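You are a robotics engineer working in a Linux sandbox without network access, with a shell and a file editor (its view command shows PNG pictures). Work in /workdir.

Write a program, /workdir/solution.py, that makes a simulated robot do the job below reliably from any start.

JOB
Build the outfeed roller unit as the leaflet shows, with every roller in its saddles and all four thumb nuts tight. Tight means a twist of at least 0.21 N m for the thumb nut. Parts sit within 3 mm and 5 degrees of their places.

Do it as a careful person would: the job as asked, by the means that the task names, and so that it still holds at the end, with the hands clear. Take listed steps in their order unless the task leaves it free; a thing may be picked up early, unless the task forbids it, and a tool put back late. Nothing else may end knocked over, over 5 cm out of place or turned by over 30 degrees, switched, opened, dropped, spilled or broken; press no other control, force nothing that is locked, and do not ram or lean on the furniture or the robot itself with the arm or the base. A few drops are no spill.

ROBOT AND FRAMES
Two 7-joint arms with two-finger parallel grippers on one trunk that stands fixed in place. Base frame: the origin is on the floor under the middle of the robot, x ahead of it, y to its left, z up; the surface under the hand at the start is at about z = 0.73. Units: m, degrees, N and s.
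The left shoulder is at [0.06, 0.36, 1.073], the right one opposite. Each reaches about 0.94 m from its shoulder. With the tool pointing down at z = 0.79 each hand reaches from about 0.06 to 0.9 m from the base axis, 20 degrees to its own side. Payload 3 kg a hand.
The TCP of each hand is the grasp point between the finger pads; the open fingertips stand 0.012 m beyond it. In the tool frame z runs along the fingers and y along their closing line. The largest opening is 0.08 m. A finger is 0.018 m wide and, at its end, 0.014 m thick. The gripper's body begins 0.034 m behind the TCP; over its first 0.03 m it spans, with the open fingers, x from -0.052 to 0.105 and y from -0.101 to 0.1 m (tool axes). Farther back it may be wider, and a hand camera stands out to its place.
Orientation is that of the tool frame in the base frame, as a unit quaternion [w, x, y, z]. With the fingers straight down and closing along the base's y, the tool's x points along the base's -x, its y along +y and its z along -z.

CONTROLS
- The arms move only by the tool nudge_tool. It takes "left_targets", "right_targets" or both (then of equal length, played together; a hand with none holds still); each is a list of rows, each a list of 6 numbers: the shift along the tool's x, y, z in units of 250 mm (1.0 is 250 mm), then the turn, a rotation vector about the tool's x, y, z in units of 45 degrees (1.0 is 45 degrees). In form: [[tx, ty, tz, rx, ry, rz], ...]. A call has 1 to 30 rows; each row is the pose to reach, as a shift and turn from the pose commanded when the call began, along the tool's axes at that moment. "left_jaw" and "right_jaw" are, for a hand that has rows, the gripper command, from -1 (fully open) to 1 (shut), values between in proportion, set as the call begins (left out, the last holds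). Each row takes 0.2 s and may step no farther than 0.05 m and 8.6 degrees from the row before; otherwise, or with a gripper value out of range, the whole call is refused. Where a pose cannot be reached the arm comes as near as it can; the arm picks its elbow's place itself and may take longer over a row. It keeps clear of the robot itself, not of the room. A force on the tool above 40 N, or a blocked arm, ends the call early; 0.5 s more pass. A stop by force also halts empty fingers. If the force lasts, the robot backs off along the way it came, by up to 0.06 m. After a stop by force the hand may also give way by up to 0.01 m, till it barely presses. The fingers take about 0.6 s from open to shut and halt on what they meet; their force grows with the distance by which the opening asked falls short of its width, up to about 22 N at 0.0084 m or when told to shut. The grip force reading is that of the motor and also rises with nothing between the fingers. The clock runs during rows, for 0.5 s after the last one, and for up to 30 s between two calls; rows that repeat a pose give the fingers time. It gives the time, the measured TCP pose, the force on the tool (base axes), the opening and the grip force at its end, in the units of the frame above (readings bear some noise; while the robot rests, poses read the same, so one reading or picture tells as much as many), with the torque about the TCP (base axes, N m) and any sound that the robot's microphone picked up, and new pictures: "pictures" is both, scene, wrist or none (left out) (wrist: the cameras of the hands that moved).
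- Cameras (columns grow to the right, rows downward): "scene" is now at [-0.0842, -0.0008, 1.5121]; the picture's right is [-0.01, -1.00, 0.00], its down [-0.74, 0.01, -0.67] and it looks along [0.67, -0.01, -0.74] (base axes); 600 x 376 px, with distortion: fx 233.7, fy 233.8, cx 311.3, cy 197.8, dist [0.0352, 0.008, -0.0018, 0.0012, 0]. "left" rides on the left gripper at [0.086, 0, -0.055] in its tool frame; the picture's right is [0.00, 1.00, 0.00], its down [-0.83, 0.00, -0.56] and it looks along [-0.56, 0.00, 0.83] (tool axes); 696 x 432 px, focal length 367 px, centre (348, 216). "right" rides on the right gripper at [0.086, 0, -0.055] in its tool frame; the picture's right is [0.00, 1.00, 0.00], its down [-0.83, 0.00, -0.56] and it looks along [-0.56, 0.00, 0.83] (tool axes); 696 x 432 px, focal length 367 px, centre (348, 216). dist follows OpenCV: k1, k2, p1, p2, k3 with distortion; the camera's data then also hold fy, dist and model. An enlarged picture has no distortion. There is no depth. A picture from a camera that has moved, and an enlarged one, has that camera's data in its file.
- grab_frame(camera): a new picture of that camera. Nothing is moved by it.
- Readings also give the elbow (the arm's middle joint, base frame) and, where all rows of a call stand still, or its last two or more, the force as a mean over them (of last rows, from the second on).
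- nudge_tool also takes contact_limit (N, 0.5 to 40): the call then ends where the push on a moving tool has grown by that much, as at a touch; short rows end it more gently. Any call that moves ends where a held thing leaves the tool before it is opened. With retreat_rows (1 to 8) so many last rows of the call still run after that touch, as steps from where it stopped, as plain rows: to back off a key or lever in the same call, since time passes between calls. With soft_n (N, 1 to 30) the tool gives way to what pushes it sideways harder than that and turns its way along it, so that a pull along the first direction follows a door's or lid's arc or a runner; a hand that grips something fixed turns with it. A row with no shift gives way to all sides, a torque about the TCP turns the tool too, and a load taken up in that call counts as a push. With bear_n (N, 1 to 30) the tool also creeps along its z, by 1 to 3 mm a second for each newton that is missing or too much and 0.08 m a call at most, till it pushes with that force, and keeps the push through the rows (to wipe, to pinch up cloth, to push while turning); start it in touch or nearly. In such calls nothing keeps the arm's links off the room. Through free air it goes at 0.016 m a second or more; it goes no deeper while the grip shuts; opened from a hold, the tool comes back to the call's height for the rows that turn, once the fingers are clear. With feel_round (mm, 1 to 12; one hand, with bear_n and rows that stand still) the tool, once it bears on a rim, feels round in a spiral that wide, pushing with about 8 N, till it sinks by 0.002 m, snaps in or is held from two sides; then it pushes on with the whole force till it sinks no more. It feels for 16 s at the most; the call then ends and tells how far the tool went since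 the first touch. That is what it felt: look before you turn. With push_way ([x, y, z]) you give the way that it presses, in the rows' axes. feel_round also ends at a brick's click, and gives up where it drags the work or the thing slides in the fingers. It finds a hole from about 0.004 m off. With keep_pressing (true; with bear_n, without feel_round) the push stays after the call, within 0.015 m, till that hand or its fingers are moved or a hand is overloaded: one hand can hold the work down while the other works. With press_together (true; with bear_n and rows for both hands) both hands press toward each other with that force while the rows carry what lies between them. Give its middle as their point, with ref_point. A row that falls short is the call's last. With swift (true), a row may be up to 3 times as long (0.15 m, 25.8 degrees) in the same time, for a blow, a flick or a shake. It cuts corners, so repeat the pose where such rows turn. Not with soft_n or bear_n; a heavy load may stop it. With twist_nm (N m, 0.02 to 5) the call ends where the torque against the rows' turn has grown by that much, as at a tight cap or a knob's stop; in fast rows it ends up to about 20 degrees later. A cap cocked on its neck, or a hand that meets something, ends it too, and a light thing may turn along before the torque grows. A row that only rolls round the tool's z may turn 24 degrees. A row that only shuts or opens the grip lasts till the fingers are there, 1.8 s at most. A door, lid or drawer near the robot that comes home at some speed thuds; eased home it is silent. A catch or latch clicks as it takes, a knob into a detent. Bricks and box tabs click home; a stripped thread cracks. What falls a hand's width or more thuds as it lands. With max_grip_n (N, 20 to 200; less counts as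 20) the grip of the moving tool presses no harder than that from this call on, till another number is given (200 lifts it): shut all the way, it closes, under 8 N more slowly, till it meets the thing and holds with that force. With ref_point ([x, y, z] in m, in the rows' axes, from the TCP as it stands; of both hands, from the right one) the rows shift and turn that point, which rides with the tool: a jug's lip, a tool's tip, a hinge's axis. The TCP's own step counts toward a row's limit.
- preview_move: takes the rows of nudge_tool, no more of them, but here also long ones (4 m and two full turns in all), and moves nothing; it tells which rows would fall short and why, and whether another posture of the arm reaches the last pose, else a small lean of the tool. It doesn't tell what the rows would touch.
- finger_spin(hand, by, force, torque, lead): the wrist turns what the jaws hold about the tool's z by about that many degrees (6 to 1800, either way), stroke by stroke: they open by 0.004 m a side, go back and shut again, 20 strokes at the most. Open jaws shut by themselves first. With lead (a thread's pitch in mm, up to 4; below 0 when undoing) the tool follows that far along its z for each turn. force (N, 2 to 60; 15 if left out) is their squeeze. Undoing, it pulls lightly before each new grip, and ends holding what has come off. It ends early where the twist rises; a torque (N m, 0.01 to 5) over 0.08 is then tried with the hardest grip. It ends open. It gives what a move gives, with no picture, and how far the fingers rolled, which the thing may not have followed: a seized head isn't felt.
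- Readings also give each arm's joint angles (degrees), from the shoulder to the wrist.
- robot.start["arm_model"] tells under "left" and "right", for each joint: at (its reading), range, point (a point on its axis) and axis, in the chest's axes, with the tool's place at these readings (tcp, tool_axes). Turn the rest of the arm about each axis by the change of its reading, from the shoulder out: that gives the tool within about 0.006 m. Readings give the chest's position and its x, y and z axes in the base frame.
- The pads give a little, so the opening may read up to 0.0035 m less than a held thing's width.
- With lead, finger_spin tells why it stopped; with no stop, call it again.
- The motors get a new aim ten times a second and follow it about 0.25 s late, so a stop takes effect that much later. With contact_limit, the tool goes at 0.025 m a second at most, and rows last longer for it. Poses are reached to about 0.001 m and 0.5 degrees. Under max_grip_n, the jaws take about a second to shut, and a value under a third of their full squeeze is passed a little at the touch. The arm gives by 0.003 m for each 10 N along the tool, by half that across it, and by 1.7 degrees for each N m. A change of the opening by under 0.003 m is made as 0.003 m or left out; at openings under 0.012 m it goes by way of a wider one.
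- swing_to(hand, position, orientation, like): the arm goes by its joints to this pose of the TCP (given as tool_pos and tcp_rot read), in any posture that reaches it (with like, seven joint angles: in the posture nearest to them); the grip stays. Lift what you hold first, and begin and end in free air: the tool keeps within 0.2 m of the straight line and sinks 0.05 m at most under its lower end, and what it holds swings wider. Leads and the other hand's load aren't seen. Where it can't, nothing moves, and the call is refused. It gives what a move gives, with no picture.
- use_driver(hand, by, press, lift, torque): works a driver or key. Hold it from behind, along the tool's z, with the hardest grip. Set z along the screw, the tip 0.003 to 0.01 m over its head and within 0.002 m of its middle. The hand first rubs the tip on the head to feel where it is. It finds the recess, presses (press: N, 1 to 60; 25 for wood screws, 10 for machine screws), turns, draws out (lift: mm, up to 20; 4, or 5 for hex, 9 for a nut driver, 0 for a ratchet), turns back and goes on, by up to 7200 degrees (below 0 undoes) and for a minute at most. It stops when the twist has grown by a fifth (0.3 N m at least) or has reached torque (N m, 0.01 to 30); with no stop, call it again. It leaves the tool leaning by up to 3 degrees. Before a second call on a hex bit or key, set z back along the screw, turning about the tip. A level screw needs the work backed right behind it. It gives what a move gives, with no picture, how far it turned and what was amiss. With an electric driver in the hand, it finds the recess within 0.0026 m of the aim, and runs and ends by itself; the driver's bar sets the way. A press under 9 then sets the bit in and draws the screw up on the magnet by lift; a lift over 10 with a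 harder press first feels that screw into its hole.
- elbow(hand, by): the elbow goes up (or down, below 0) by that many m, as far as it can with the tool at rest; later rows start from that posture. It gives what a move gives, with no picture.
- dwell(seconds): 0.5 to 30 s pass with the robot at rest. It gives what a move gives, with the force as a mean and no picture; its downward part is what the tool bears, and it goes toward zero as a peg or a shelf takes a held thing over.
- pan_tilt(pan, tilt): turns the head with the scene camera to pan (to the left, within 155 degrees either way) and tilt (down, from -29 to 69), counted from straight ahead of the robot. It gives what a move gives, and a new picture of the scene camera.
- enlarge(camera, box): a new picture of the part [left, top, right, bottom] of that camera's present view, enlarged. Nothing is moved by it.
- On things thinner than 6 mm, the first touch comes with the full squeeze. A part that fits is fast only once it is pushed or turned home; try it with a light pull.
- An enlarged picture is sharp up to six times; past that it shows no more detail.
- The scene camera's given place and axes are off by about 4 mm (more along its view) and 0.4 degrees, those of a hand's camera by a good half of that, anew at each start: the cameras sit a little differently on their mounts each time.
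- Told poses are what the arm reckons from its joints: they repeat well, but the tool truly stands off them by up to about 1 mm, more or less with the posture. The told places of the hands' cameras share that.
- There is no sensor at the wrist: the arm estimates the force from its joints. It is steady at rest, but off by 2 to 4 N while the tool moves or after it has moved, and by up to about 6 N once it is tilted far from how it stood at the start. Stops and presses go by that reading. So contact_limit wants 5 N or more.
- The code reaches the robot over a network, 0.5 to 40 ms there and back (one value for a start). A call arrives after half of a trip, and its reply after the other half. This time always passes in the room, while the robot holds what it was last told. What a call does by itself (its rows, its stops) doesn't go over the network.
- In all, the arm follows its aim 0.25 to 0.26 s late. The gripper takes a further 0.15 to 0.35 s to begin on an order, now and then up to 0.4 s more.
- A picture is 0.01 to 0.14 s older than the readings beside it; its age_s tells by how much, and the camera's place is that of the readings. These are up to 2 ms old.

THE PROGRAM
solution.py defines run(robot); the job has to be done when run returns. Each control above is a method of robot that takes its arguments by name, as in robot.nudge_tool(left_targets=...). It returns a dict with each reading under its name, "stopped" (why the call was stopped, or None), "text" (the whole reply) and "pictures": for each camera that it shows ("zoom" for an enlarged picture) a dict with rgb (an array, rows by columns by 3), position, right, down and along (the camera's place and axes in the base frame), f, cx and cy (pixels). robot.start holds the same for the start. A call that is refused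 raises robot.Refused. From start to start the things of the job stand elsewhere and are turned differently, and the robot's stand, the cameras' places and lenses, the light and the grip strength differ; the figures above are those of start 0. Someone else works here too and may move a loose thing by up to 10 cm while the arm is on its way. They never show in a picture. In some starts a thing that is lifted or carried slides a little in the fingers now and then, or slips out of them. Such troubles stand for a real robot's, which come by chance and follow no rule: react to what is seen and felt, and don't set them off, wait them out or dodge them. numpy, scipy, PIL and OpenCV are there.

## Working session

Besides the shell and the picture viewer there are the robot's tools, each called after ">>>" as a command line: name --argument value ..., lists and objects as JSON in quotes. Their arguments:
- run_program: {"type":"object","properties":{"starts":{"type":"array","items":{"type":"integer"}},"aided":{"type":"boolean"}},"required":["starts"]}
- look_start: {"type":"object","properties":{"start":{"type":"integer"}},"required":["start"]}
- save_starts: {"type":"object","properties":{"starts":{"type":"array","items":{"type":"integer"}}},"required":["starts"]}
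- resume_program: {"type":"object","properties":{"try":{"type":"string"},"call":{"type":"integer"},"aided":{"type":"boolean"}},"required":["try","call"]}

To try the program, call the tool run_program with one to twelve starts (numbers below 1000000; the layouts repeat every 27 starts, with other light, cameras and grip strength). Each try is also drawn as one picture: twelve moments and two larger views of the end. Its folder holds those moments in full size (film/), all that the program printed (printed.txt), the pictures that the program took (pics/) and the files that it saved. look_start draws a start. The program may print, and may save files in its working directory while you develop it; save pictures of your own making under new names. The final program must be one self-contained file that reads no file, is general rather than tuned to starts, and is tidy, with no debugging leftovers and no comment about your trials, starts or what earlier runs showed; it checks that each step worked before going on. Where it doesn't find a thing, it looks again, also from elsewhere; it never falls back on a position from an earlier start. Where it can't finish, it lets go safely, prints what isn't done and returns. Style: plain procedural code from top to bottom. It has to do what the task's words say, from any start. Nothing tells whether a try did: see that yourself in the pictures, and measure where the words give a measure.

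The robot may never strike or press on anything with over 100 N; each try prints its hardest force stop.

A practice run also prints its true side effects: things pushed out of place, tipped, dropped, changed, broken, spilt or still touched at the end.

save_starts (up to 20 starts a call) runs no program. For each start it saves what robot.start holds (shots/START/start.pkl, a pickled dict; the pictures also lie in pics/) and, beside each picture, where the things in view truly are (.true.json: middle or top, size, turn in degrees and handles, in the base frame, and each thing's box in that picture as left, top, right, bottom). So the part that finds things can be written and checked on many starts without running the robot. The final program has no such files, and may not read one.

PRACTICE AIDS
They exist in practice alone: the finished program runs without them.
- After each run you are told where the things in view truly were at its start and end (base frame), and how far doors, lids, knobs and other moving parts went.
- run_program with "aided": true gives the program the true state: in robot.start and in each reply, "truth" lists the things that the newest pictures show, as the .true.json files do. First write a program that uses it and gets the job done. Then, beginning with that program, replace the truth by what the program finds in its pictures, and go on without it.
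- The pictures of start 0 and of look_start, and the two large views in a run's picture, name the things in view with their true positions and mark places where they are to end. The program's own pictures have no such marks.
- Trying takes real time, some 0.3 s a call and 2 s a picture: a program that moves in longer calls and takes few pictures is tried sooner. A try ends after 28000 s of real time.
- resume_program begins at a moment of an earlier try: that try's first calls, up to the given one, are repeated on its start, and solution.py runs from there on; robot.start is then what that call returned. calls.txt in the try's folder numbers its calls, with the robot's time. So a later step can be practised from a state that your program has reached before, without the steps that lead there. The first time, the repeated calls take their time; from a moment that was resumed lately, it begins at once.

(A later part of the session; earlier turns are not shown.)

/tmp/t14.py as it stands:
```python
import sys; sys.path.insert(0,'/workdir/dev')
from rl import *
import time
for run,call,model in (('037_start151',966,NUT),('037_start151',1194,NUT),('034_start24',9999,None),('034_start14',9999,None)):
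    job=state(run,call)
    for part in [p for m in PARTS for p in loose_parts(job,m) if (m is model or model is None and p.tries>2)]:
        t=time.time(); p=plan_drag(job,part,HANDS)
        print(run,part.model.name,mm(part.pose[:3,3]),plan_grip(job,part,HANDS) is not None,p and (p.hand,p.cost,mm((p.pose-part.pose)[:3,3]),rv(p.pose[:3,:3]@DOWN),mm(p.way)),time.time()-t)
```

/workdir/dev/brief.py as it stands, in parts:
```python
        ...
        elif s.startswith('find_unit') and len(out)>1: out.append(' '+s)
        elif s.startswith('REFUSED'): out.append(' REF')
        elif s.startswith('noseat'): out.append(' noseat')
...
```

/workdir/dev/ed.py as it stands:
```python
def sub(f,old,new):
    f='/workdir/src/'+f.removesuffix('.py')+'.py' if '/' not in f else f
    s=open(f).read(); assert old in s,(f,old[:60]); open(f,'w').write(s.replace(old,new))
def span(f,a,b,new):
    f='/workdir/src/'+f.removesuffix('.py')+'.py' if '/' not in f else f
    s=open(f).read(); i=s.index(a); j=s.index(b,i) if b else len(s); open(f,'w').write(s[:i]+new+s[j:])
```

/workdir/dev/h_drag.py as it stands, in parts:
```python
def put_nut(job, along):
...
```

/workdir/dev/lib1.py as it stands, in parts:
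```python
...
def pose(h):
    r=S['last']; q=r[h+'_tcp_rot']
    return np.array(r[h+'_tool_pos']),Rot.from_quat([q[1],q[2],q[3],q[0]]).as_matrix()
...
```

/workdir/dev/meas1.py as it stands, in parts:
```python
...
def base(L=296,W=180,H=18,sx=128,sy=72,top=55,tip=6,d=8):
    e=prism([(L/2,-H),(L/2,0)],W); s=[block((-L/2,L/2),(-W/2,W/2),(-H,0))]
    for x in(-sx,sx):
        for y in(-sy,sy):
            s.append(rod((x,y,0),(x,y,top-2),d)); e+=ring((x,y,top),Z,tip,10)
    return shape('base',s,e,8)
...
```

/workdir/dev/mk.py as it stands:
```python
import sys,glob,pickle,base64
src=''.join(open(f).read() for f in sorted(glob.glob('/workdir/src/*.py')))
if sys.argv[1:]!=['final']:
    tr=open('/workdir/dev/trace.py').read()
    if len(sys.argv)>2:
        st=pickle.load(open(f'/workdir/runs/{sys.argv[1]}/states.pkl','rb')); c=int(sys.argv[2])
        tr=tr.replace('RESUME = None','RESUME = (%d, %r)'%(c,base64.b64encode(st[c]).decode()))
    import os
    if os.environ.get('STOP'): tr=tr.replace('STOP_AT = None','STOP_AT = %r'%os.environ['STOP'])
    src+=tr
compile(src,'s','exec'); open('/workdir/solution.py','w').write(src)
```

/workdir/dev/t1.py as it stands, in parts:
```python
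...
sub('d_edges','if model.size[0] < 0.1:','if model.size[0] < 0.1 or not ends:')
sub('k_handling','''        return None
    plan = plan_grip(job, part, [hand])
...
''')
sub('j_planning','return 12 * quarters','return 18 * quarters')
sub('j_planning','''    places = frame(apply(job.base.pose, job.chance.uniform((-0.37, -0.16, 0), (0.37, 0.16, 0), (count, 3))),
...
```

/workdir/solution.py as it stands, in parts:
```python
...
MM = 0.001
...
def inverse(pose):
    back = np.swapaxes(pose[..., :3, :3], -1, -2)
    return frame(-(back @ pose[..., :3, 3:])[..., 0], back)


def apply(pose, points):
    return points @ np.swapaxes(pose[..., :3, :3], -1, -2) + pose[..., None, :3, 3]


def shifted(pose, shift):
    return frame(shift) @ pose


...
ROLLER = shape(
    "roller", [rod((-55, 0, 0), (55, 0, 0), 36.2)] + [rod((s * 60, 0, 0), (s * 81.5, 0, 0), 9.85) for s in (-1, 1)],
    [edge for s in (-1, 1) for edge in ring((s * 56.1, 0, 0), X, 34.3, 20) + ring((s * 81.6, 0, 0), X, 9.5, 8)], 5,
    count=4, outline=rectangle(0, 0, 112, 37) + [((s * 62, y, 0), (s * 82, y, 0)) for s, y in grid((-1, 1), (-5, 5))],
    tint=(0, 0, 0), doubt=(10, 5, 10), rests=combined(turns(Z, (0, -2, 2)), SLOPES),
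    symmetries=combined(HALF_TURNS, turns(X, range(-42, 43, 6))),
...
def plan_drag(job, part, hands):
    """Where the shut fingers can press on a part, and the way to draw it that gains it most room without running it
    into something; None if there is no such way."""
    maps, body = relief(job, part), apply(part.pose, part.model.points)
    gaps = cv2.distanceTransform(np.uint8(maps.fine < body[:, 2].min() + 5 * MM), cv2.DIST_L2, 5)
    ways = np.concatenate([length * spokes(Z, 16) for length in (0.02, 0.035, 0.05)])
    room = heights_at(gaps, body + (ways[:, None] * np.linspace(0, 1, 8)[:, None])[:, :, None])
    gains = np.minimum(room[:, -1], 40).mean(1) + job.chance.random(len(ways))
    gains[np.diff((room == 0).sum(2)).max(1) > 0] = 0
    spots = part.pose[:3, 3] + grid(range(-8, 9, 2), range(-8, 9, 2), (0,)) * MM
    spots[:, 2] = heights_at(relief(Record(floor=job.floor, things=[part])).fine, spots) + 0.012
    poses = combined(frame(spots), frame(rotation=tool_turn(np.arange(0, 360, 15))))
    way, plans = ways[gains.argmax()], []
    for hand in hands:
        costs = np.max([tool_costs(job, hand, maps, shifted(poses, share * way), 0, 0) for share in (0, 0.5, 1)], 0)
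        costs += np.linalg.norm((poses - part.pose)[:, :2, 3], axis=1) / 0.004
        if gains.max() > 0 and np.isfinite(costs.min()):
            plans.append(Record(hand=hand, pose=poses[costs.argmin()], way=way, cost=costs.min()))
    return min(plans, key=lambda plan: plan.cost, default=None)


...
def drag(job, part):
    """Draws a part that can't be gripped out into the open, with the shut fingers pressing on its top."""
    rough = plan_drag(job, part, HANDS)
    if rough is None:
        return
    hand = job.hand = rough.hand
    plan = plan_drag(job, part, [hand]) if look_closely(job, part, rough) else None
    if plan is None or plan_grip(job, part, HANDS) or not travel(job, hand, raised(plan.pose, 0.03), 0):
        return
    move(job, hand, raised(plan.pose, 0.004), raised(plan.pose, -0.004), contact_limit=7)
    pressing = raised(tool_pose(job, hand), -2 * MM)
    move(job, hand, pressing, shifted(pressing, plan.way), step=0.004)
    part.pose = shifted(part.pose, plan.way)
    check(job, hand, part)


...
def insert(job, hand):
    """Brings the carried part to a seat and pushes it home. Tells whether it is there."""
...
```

```bash
cd /workdir; for s in 151 149 152; do grep -v "^ *$" runs/038_start$s/printed.txt | grep -v "load True\|unit True\|survey\|find_unit" | cut -c1-190; done
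```

```text
[111 c87 p59]  found True seat None sup 0.80 moved [ 0.7 -0.3  0.5] 
[111 c87 p59]  grip left c3.7 w29+25 lean 0 held [ 0. -0. 10.]
[118 c91 p59]    move left True err [ 0.1 -0.1 -0.1] [0.1 0.1 0.2] goal [ 674 -121  756] lean 0 [37.6, 70.4, 0.8, 52.2, -0.9, 57.5, -41.0]
[121 c93 p59]  take True
[129 c100 p61]    move left True err [-0.2 -0.3  1.1] [ 0.  -0.   0.2] goal [619 -64 773] lean 0 [37.2, 50.4, 0.1, 87.6, -0.1, 42.0, 37.6]
[135 c106 p63]  found True seat None sup 0.71 moved [ 0.3 -0.2 -0.7] 
[135 c106 p63] PUT [[-125.7   -0.4    7. ]]
[135 c106 p63] == forced thumb nut try 0 at [619 -65 764] up [-0. -0.  1.]
[135 c106 p63]  dragplan left c0.0 off [ 0.  0. 19.] way [ -0. -50.   0.]
[142 c112 p65]  found True seat None sup 0.79 moved [-1.2 -0.3  0.9] 
[142 c112 p65]  dragplan left c0.0 off [ 0.  0. 19.] way [ -0. -50.   0.]
[144 c114 p65]    STOP nudge_tool stopped in row 3 (left hand): the force on the tool changed by as much as was asked; the commanded pose now lies on the row's line, as far along as th
[146 c114 p65]    move left False err [0.  0.  4.7] [ 0.3 -0.   0. ] goal [618 -65 780] lean 0 [35.7, 49.2, 1.9, 87.9, -2.6, 43.2, -51.1]
[150 c115 p65]    dragforce True [-0.7, 2.6, 2.8]
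[154 c120 p67]  found False seat None sup 0.22 moved [0. 0. 0.] 
[154 c120 p67] DRAGGED thumb nut False [ -1.2 -50.3   1.2] [-0. -0.  1.]
[154 c120 p67] == forced thumb nut try 0 at [ 477 -188  746] up [0. 0. 1.]
[154 c120 p67]  dragplan left c0.0 off [ 0.   0.  19.1] way [24.7 24.7  0. ]
[167 c126 p69]  found True seat None sup 0.76 moved [ 1.5 -0.9 -0.7] 
[167 c126 p69]  dragplan left c0.0 off [ 0.  0. 19.] way [13.4 32.3  0. ]
[169 c128 p69]    STOP nudge_tool stopped in row 3 (left hand): the force on the tool changed by as much as was asked; the commanded pose now lies on the row's line, as far along as th
[171 c128 p69]    move left False err [ 0.3 -0.6  5.5] [ 0.3  0.  -0. ] goal [ 479 -189  761] lean 0 [51.7, 49.6, 1.1, 90.3, -1.4, 40.4, -21.5]
[174 c129 p69]    move left True err [-0.1 -0.8  4.8] [-0.5  0.1  0. ] goal [ 493 -157  764] lean 0 [48.8, 46.9, 1.4, 95.3, -1.2, 37.9, -24.3]
[174 c129 p69]    dragforce True [-1.4, -0.9, 12.0]
[175 c130 p69]    move left True err [ 0.2  0.8 -5.5] [ 0.5 -0.1 -0. ] goal [ 492 -158  809] lean 0 [48.8, 42.7, 1.4, 96.6, -1.6, 40.9, -24.0]
[178 c134 p71]  found False seat None sup 0.18 moved [0. 0. 0.] 
[178 c134 p71] DRAGGED thumb nut False [14.9 31.4 -0.7] [-0.  0.  1.]
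[178 c134 p71] == forced saddle try 0 at [ 636 -363  737] up [ 0.  1. -0.]
[178 c134 p71]  dragplan right c0.0 off [ 0.   0.  20.1] way [ 13.4 -32.3   0. ]
[195 c142 p73]  found True seat None sup 0.77 moved [-0.8 -0.2  0.5] 
[195 c142 p73]  dragplan right c0.0 off [ 0.  0. 20.] way [ -0. -50.   0.]
[197 c144 p73]    STOP nudge_tool stopped in row 3 (right hand): the force on the tool changed by as much as was asked; the commanded pose now lies on the row's line, as far along as t
[199 c144 p73]    move right False err [ 1.1 -0.3  3.8] [-0.2  0.1  0. ] goal [ 636 -363  754] lean 0 [-0.3, 36.3, -0.1, 118.9, -0.4, 25.0, 0.0]
[202 c145 p73]    dragforce True [0.3, 3.9, 6.0]
[206 c150 p75]  found True seat None sup 0.76 moved [ 0.   0.1 -0.1] 
[206 c150 p75] DRAGGED saddle True [ -0.7 -50.2   0.4] [ 0.  1. -0.]
[206 c150 p75] == forced keeper strip try 0 at [ 609 -306  754] up [0. 0. 1.]
[206 c150 p75]  dragplan right c0.0 off [ 0.   0.  16.1] way [ 35.4 -35.4   0. ]
[214 c156 p77]  found True seat None sup 0.84 moved [-0.  -0.1 -1.3] 
[214 c156 p77]  dragplan right c0.0 off [ 0.  0. 16.] way [ 35.4 -35.4   0. ]
[216 c158 p77]    STOP nudge_tool stopped in row 3 (right hand): the force on the tool changed by as much as was asked; the commanded pose now lies on the row's line, as far along as t
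[218 c158 p77]    move right False err [1.  0.  4.4] [ 0.2  0.  -0. ] goal [ 609 -306  764] lean 0 [3.5, 32.2, 1.8, 124.6, -1.9, 23.3, -98.3]
[222 c159 p77]    dragforce True [-1.1, -1.8, 6.1]
[226 c164 p79]  found True seat None sup 0.50 moved [-3.  -4.7 -8.9] 
[226 c164 p79] DRAGGED keeper strip True [ 32.3 -40.2 -10.1] [0.  0.3 0.9]
[226 c164 p79] == forced roller try 0 at [444 346 757] up [-0. -0.  1.]
[226 c164 p79]  dragplan left c2.5 off [ 8.   6.  28.7] way [-46.2  19.1   0. ]
[237 c172 p81]  found True seat None sup 0.68 moved [ 1.   0.1 -0.8] 
[237 c172 p81]  dragplan left c0.0 off [ 0.   0.  29.7] way [-35.4  35.4   0. ]
[239 c174 p81]    STOP nudge_tool stopped in row 3 (left hand): the force on the tool changed by as much as was asked; the commanded pose now lies on the row's line, as far along as th
[241 c174 p81]    move left False err [ 1.  -0.2  4.4] [-0.1  0.1 -0.1] goal [445 346 782] lean 0 [-3.5, 14.0, 4.2, 156.8, -6.2, 9.4, -113.5]
[245 c175 p81]    dragforce True [-1.1, -0.9, 0.4]
[249 c180 p83]  found False seat None sup 0.19 moved [0. 0. 0.] 
[249 c180 p83] DRAGGED roller False [-34.4  35.5  -0.8] [-0.  0.  1.]
Not done: 2 x side rail not in place, 8 x saddle not in place, 4 x roller not in place, 2 x keeper strip not in place, 4 x thumb nut not in place
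[256 c183 p83] END real 280
[114 c89 p59]  found True seat None sup 0.76 moved [ 0.1 -0.  -0. ] 
[114 c89 p59]  grip right c2.3 w29+25 lean 0 held [ 0. -0. 10.]
[121 c93 p59]    move right True err [0.2 0.5 0.1] [ 0. -0.  0.] goal [ 677 -275  755] lean 0 [6.9, 41.7, 0.9, 108.2, -1.2, 30.2, -51.8]
[124 c95 p59]  take True
[131 c102 p61]    move right True err [-0.3  0.5  0.7] [ 0.2  0.1 -0.1] goal [ 618 -165  773] lean 0 [19.1, 35.6, 0.1, 116.5, 0.3, 27.9, 19.0]
[136 c108 p63]  found True seat None sup 0.74 moved [ 0.1  0.4 -0.3] 
[136 c108 p63] PUT [[-124.1    0.2    6.9]]
[136 c108 p63] == forced thumb nut try 0 at [ 618 -164  764] up [-0.  0.  1.]
[136 c108 p63]  dragplan right c0.0 off [ 0.  0. 19.] way [ -0. -50.   0.]
[143 c114 p65]  found True seat None sup 0.74 moved [-0.4  0.9 -1.2] 
[143 c114 p65]  dragplan right c0.0 off [ 0.  0. 19.] way [ 35.4 -35.4   0. ]
[145 c116 p65]    STOP nudge_tool stopped in row 2 (right hand): the force on the tool changed by as much as was asked; the commanded pose now lies on the row's line, as far along as t
[147 c116 p65]    move right False err [0.2 0.1 6.2] [0.  0.2 0.3] goal [ 617 -163  778] lean 0 [16.9, 34.3, 2.3, 116.8, -2.6, 29.1, -69.1]
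[151 c117 p65]    dragforce True [-3.3, 0.0, 5.1]
[155 c122 p67]  found True seat None sup 0.73 moved [ -6.3  -2.5 -10.8] 
[155 c122 p67] DRAGGED thumb nut True [ 28.7 -36.9 -12.5] [-0.  1. -0.]
[155 c122 p67] == forced thumb nut try 0 at [ 498 -280  746] up [-0. -0.  1.]
[155 c122 p67]  dragplan right c0.0 off [ 0.  0. 19.] way [35.4 35.4  0. ]
[161 c128 p69]  found True seat None sup 0.64 moved [ 0.2 -0.1  0. ] 
[161 c128 p69]  dragplan right c0.0 off [ 0.  0. 19.] way [13.4 32.3  0. ]
[163 c130 p69]    STOP nudge_tool stopped in row 3 (right hand): the force on the tool changed by as much as was asked; the commanded pose now lies on the row's line, as far along as t
[165 c130 p69]    move right False err [0.5 0.1 5.1] [ 0.2 -0.3 -0.1] goal [ 498 -280  761] lean 0 [10.0, 22.8, 0.3, 145.5, 0.4, 11.4, -50.0]
[165 c131 p69]    STOP nudge_tool stopped in row 5 (right hand): the force on the tool passed its limit at 40 N (the readings are from after the stop); the commanded pose is now the me
[167 c131 p69]    move right False err [-10.8 -25.9   1.9] [-0.1  0.2  0.1] goal [ 512 -248  764] lean 0 [11.0, 23.1, 0.1, 144.7, 0.1, 12.0, -49.1]
[167 c131 p69]    dragforce False [-2.6, 0.3, 2.7]
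[171 c136 p71]  found False seat None sup 0.10 moved [0. 0. 0.] 
[171 c136 p71] DRAGGED thumb nut False [13.5 32.3  0. ] [0. 0. 1.]
[171 c136 p71] == forced saddle try 0 at [412  27 736] up [ 0.  1. -0.]
[171 c136 p71]  dragplan left c0.0 off [ 0.  0. 20.] way [-50.   0.   0.]
[182 c144 p73]  found True seat None sup 0.80 moved [-1.5  0.1  0.7] 
[182 c144 p73]  dragplan left c0.0 off [ 0.  0. 20.] way [-50.   0.   0.]
[184 c146 p73]    STOP nudge_tool stopped in row 3 (left hand): the force on the tool changed by as much as was asked; the commanded pose now lies on the row's line, as far along as th
[186 c146 p73]    move left False err [0.6 0.3 5.1] [0.  0.  0.1] goal [410  27 753] lean 0 [33.0, 27.7, 8.0, 137.7, -14.2, 15.2, -111.1]
[186 c147 p73]    SOUND ['heard: thud, thud']
[190 c147 p73]    dragforce True [1.5, -0.5, -0.6]
[194 c152 p75]  found False seat None sup 0.12 moved [0. 0. 0.] 
[194 c152 p75] DRAGGED saddle False [-51.5   0.1   0.7] [0. 1. 0.]
[194 c152 p75] == forced keeper strip try 0 at [ 610 -407  752] up [-0. -0.  1.]
[194 c152 p75]  dragplan right c0.0 off [ 0.  0. 16.] way [-18.5  -7.7   0. ]
[216 c160 p77]  found True seat None sup 0.80 moved [ 0.  -0.1  0.9] 
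[216 c160 p77]  dragplan right c0.0 off [ 0.  0. 16.] way [-18.5  -7.7   0. ]
[219 c162 p77]    STOP nudge_tool stopped in row 3 (right hand): the force on the tool changed by as much as was asked; the commanded pose now lies on the row's line, as far along as t
[221 c162 p77]    move right False err [ 0.4 -0.3  4.3] [-0.   0.3 -0.2] goal [ 610 -407  764] lean 0 [-6.8, 32.2, 1.6, 124.5, -2.0, 23.6, -63.6]
[223 c163 p77]    dragforce True [1.6, 0.8, 3.3]
[227 c168 p79]  found True seat None sup 0.61 moved [ 0.4  0.6 -0.9] 
[227 c168 p79] DRAGGED keeper strip True [-18.1  -7.1  -0. ] [-0. -0.  1.]
[227 c168 p79] == forced roller try 0 at [740 307 754] up [-0.  0.  1.]
[227 c168 p79]  dragplan left c0.0 off [ 0.   0.  29.8] way [32.3 13.4  0. ]
[237 c176 p81]  found True seat None sup 0.70 moved [-1.2  0.9  2.8] 
[237 c176 p81]  dragplan left c0.0 off [ 0.   0.  29.7] way [ 14.1 -14.1   0. ]
[246 c180 p81]    move left True err [ 0.4 -0.   3.2] [-0.1 -0.3 -0.5] goal [739 308 783] lean 0 [4.9, 45.6, -0.6, 94.6, 0.8, 39.5, 33.4]
[248 c181 p81]    dragforce True [-1.6, 5.4, 7.9]
[249 c182 p81]    move left False err [-1.8 -2.8 -5.8] [-0.1  0.2  0. ] goal [755 296 827] lean 0 [6.0, 44.1, -0.7, 91.2, 0.7, 44.5, 34.6]
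[252 c186 p83]  found True seat None sup 0.74 moved [-8.5  5.5 -0.9] 
[252 c186 p83] DRAGGED roller True [ 4.5 -7.8  1.9] [ 0. -0.  1.]
Not done: 2 x side rail not in place, 8 x saddle not in place, 4 x roller not in place, 2 x keeper strip not in place, 4 x thumb nut not in place
[257 c189 p83] END real 284
[111 c93 p63]  found True seat None sup 0.79 moved [-0.3 -0.7 -0.7] 
[111 c93 p63]  grip left c2.3 w29+25 lean 0 held [ 0. -0. 10.]
[118 c97 p63]    move left True err [-0.5 -0.6 -0.4] [-0.   0.1 -0. ] goal [ 432 -190  756] lean 0 [53.5, 47.0, 2.6, 97.6, -3.1, 35.5, -82.3]
[121 c99 p63]  take True
[129 c106 p65]    move left True err [ 0.2 -0.1  0.5] [ 0.2  0.1 -0.1] goal [618  84 773] lean 0 [26.4, 39.3, -0.1, 109.1, -0.1, 31.8, 26.4]
[134 c112 p67]  found True seat None sup 0.73 moved [ 1.  -0.3 -0.3] 
[134 c112 p67] PUT [[124.8  -1.1   6.6]]
[134 c112 p67] == forced thumb nut try 0 at [619  83 763] up [-0.  0.  1.]
[134 c112 p67]  dragplan left c0.0 off [ 0.  0. 19.] way [-13.4  32.3   0. ]
[142 c118 p69]  found True seat None sup 0.78 moved [-0.5  0.4  1.4] 
[142 c118 p69]  dragplan left c0.0 off [ 0.  0. 19.] way [-13.4  32.3   0. ]
[144 c120 p69]    STOP nudge_tool stopped in row 3 (left hand): the force on the tool changed by as much as was asked; the commanded pose now lies on the row's line, as far along as th
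[146 c120 p69]    move left False err [ 0.3 -0.2  4.1] [-0.1  0.1 -0.1] goal [618  84 780] lean 0 [25.0, 38.0, 1.3, 109.5, -1.3, 32.5, -63.0]
[149 c121 p69]    dragforce True [4.1, -1.3, 5.5]
[150 c122 p69]    move left True err [-1.  -0.5 -2.6] [ 0.2  0.2 -0.1] goal [606 117 824] lean 0 [22.3, 30.1, 1.7, 116.6, -1.4, 33.3, -65.1]
[152 c126 p71]  found True seat None sup 0.78 moved [  6.  -14.5  -0.8] 
[152 c126 p71] DRAGGED thumb nut True [-7.9 18.2  1. ] [-0.  0.  1.]
[152 c126 p71] == forced thumb nut try 0 at [ 776 -242  746] up [0. 0. 1.]
[152 c126 p71]  dragplan right c0.0 off [ 0.   0.  19.1] way [-50.   0.   0.]
[163 c134 p73]  found True seat None sup 0.76 moved [-0.2  0.8 -1.4] 
[163 c134 p73]  dragplan right c0.0 off [ 0.  0. 19.] way [-35.   0.   0.]
[165 c136 p73]    STOP nudge_tool stopped in row 3 (right hand): the force on the tool changed by as much as was asked; the commanded pose now lies on the row's line, as far along as t
[167 c136 p73]    move right False err [-0.1  0.1  6. ] [-0.   0.3 -0.3] goal [ 776 -241  760] lean 0 [8.0, 55.5, 1.8, 79.1, -2.1, 45.7, -64.2]
[170 c137 p73]    dragforce True [-0.8, 1.5, 0.9]
[174 c142 p75]  found False seat None sup 0.16 moved [0. 0. 0.] 
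[174 c142 p75] DRAGGED thumb nut False [-35.2   0.8  -1.4] [-0.  0.  1.]
[174 c142 p75] == forced saddle try 0 at [ 407 -367  736] up [0. 1. 0.]
[174 c142 p75]  dragplan None
[174 c142 p75] DRAGGED saddle True [0. 0. 0.] [0. 1. 0.]
[174 c142 p75] == forced keeper strip try 0 at [ 609 -351  752] up [-0. -0.  1.]
[174 c142 p75]  dragplan right c0.0 off [ 0.   0.  16.1] way [18.5  7.7  0. ]
[181 c148 p77]  found True seat None sup 0.85 moved [-0.1  0.4 -0.1] 
[181 c148 p77]  dragplan right c0.0 off [ 0.  0. 16.] way [-32.3  13.4   0. ]
[183 c150 p77]    STOP nudge_tool stopped in row 3 (right hand): the force on the tool passed its limit at 40 N (the readings are from after the stop); the commanded pose is now the me
[185 c150 p77]    move right False err [0.4 0.5 4.7] [-0.1  0.1  0. ] goal [ 609 -351  764] lean 0 [-0.9, 31.9, 1.6, 125.2, -2.4, 23.1, -57.3]
[188 c151 p77]    dragforce True [1.9, 0.4, 2.6]
[192 c156 p79]  found True seat None sup 0.82 moved [ 0.7 -0.1  0.7] 
[192 c156 p79] DRAGGED keeper strip True [-31.7  13.7   0.6] [-0. -0.  1.]
[192 c156 p79] == forced roller try 0 at [768 291 756] up [-0.  0.  1.]
[192 c156 p79]  dragplan left c0.0 off [ 0.   0.  29.7] way [50.  0.  0.]
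[202 c164 p81]  found True seat None sup 0.68 moved [-0.2  0.8  0.4] 
[202 c164 p81]  dragplan left c0.0 off [ 0.   0.  29.7] way [-32.3  13.4   0. ]
[207 c166 p81]    move left True err [0.1 0.4 3.6] [ 0.   0.2 -0.2] goal [768 292 782] lean 0 [1.7, 50.8, 4.5, 84.8, -4.9, 44.9, -82.0]
[209 c167 p81]    move left True err [ 0.6 -4.7  2.2] [-0.  -0.3  0. ] goal [736 306 784] lean 0 [0.7, 45.5, 4.7, 95.1, -5.2, 39.5, -82.2]
[209 c167 p81]    dragforce True [1.4, -6.9, 9.4]
[210 c168 p81]    move left False err [-1.   4.2 -5.2] [0.3 0.5 0.3] goal [736 301 826] lean 0 [0.3, 41.4, 4.9, 96.1, -5.1, 43.0, -82.1]
[213 c172 p83]  found False seat None sup 0.13 moved [0. 0. 0.] 
[213 c172 p83] DRAGGED roller False [-32.5  14.2   0.4] [-0. -0.  1.]
Not done: 2 x side rail not in place, 8 x saddle not in place, 4 x roller not in place, 2 x keeper strip not in place, 4 x thumb nut not in place
[220 c175 p83] END real 292
```

```bash
cd /workdir; cat > /tmp/e6.py <<'EOF'
import sys; sys.path.insert(0,'/workdir/dev')
from ed import *
sub('j_planning','''    into something; None if there is no such way."""''','''    into something or towards the table's edge; None if there is no such way."""''')
sub('j_planning','''    gains[np.diff((room == 0).sum(2)).max(1) > 0] = 0
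''','''    now, then = (abs(apply(inverse(job.base.pose), part.pose[:3, 3] + shift)[:, 1]) for shift in (0 * ways, ways))
    gains[(np.diff((room == 0).sum(2)).max(1) > 0) | (then > np.maximum(now + 3 * MM, 0.15))] = 0
''')
sub('k_handling','''    if rough is None:
        drag(job, part)
        return
''','''    if rough is None:
        if part.tries > 3:
            drag(job, part)
        return
''')
sub('k_handling','''    part.pose = shifted(part.pose, plan.way)
''','''    part.pose, part.tries = shifted(part.pose, plan.way), 3
''')
EOF
python3 /tmp/e6.py; ./py /tmp/t14.py; cat > /tmp/hq.py <<'EOF'
plain_all = fit_all
def fit_all(job, model):
    if model is ROLLER and np.random.default_rng().random() < .5: put_nut(job, 122)
    return plain_all(job, model)
EOF
python3 - <<'EOF'
s=open('/workdir/dev/brief.py').read()
s=s.replace("        elif s.startswith('REFUSED')","        elif s.startswith(('PUT','dragplan')): out.append(' '+re.sub(' +',' ',s))\n        elif s.startswith('REFUSED')")
open('/workdir/dev/brief.py','w').write(s)
EOF
python3 dev/mk.py; cat dev/h_drag.py /tmp/hq.py >> solution.py; python3 -c "import ast;ast.parse(open('solution.py').read())"; grep -nE '^.{121,}$' src/*.py
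```

```text
037_start151 thumb nut [617.  -61.6 764.3] False ('left', np.float64(0.957256617682388), array([ 0. , -2. , 19.1]), array([ -0.,  -0., -90.]), array([ -0., -50.,   0.])) 2.667398691177368
037_start151 thumb nut [618. -60. 766.] False ('left', np.float64(1.2153552703959296), array([ 0. , -4. , 18.9]), array([ -0.,  -0., -90.]), array([ -0., -50.,   0.])) 2.8529622554779053
034_start24 roller [734.2 384.7 755. ] True ('left', np.float64(1.0238474573445156e-07), array([ 0. ,  0. , 29.7]), array([ 0.,  0., 45.]), array([ 0., 20.,  0.])) 2.4739599227905273
034_start14 roller [739.8 308.5 755.2] True ('left', np.float64(8.007215606858591e-08), array([ 0. ,  0. , 29.8]), array([ 0.,  0., 30.]), array([32.3, 13.4,  0. ])) 2.9555211067199707
```

```bash
cd /workdir; python3 - <<'EOF'
import sys; sys.path.insert(0,'/workdir/dev')
from ed import *
sub('k_handling','    part.pose, part.tries = shifted(part.pose, plan.way), 3\n','    part.pose = shifted(part.pose, plan.way)\n')
EOF
python3 dev/mk.py; cat dev/h_drag.py /tmp/hq.py >> solution.py; python3 -c "import ast;ast.parse(open('solution.py').read())"; cp -r src dev/src_039
```

```text
(no output)
```

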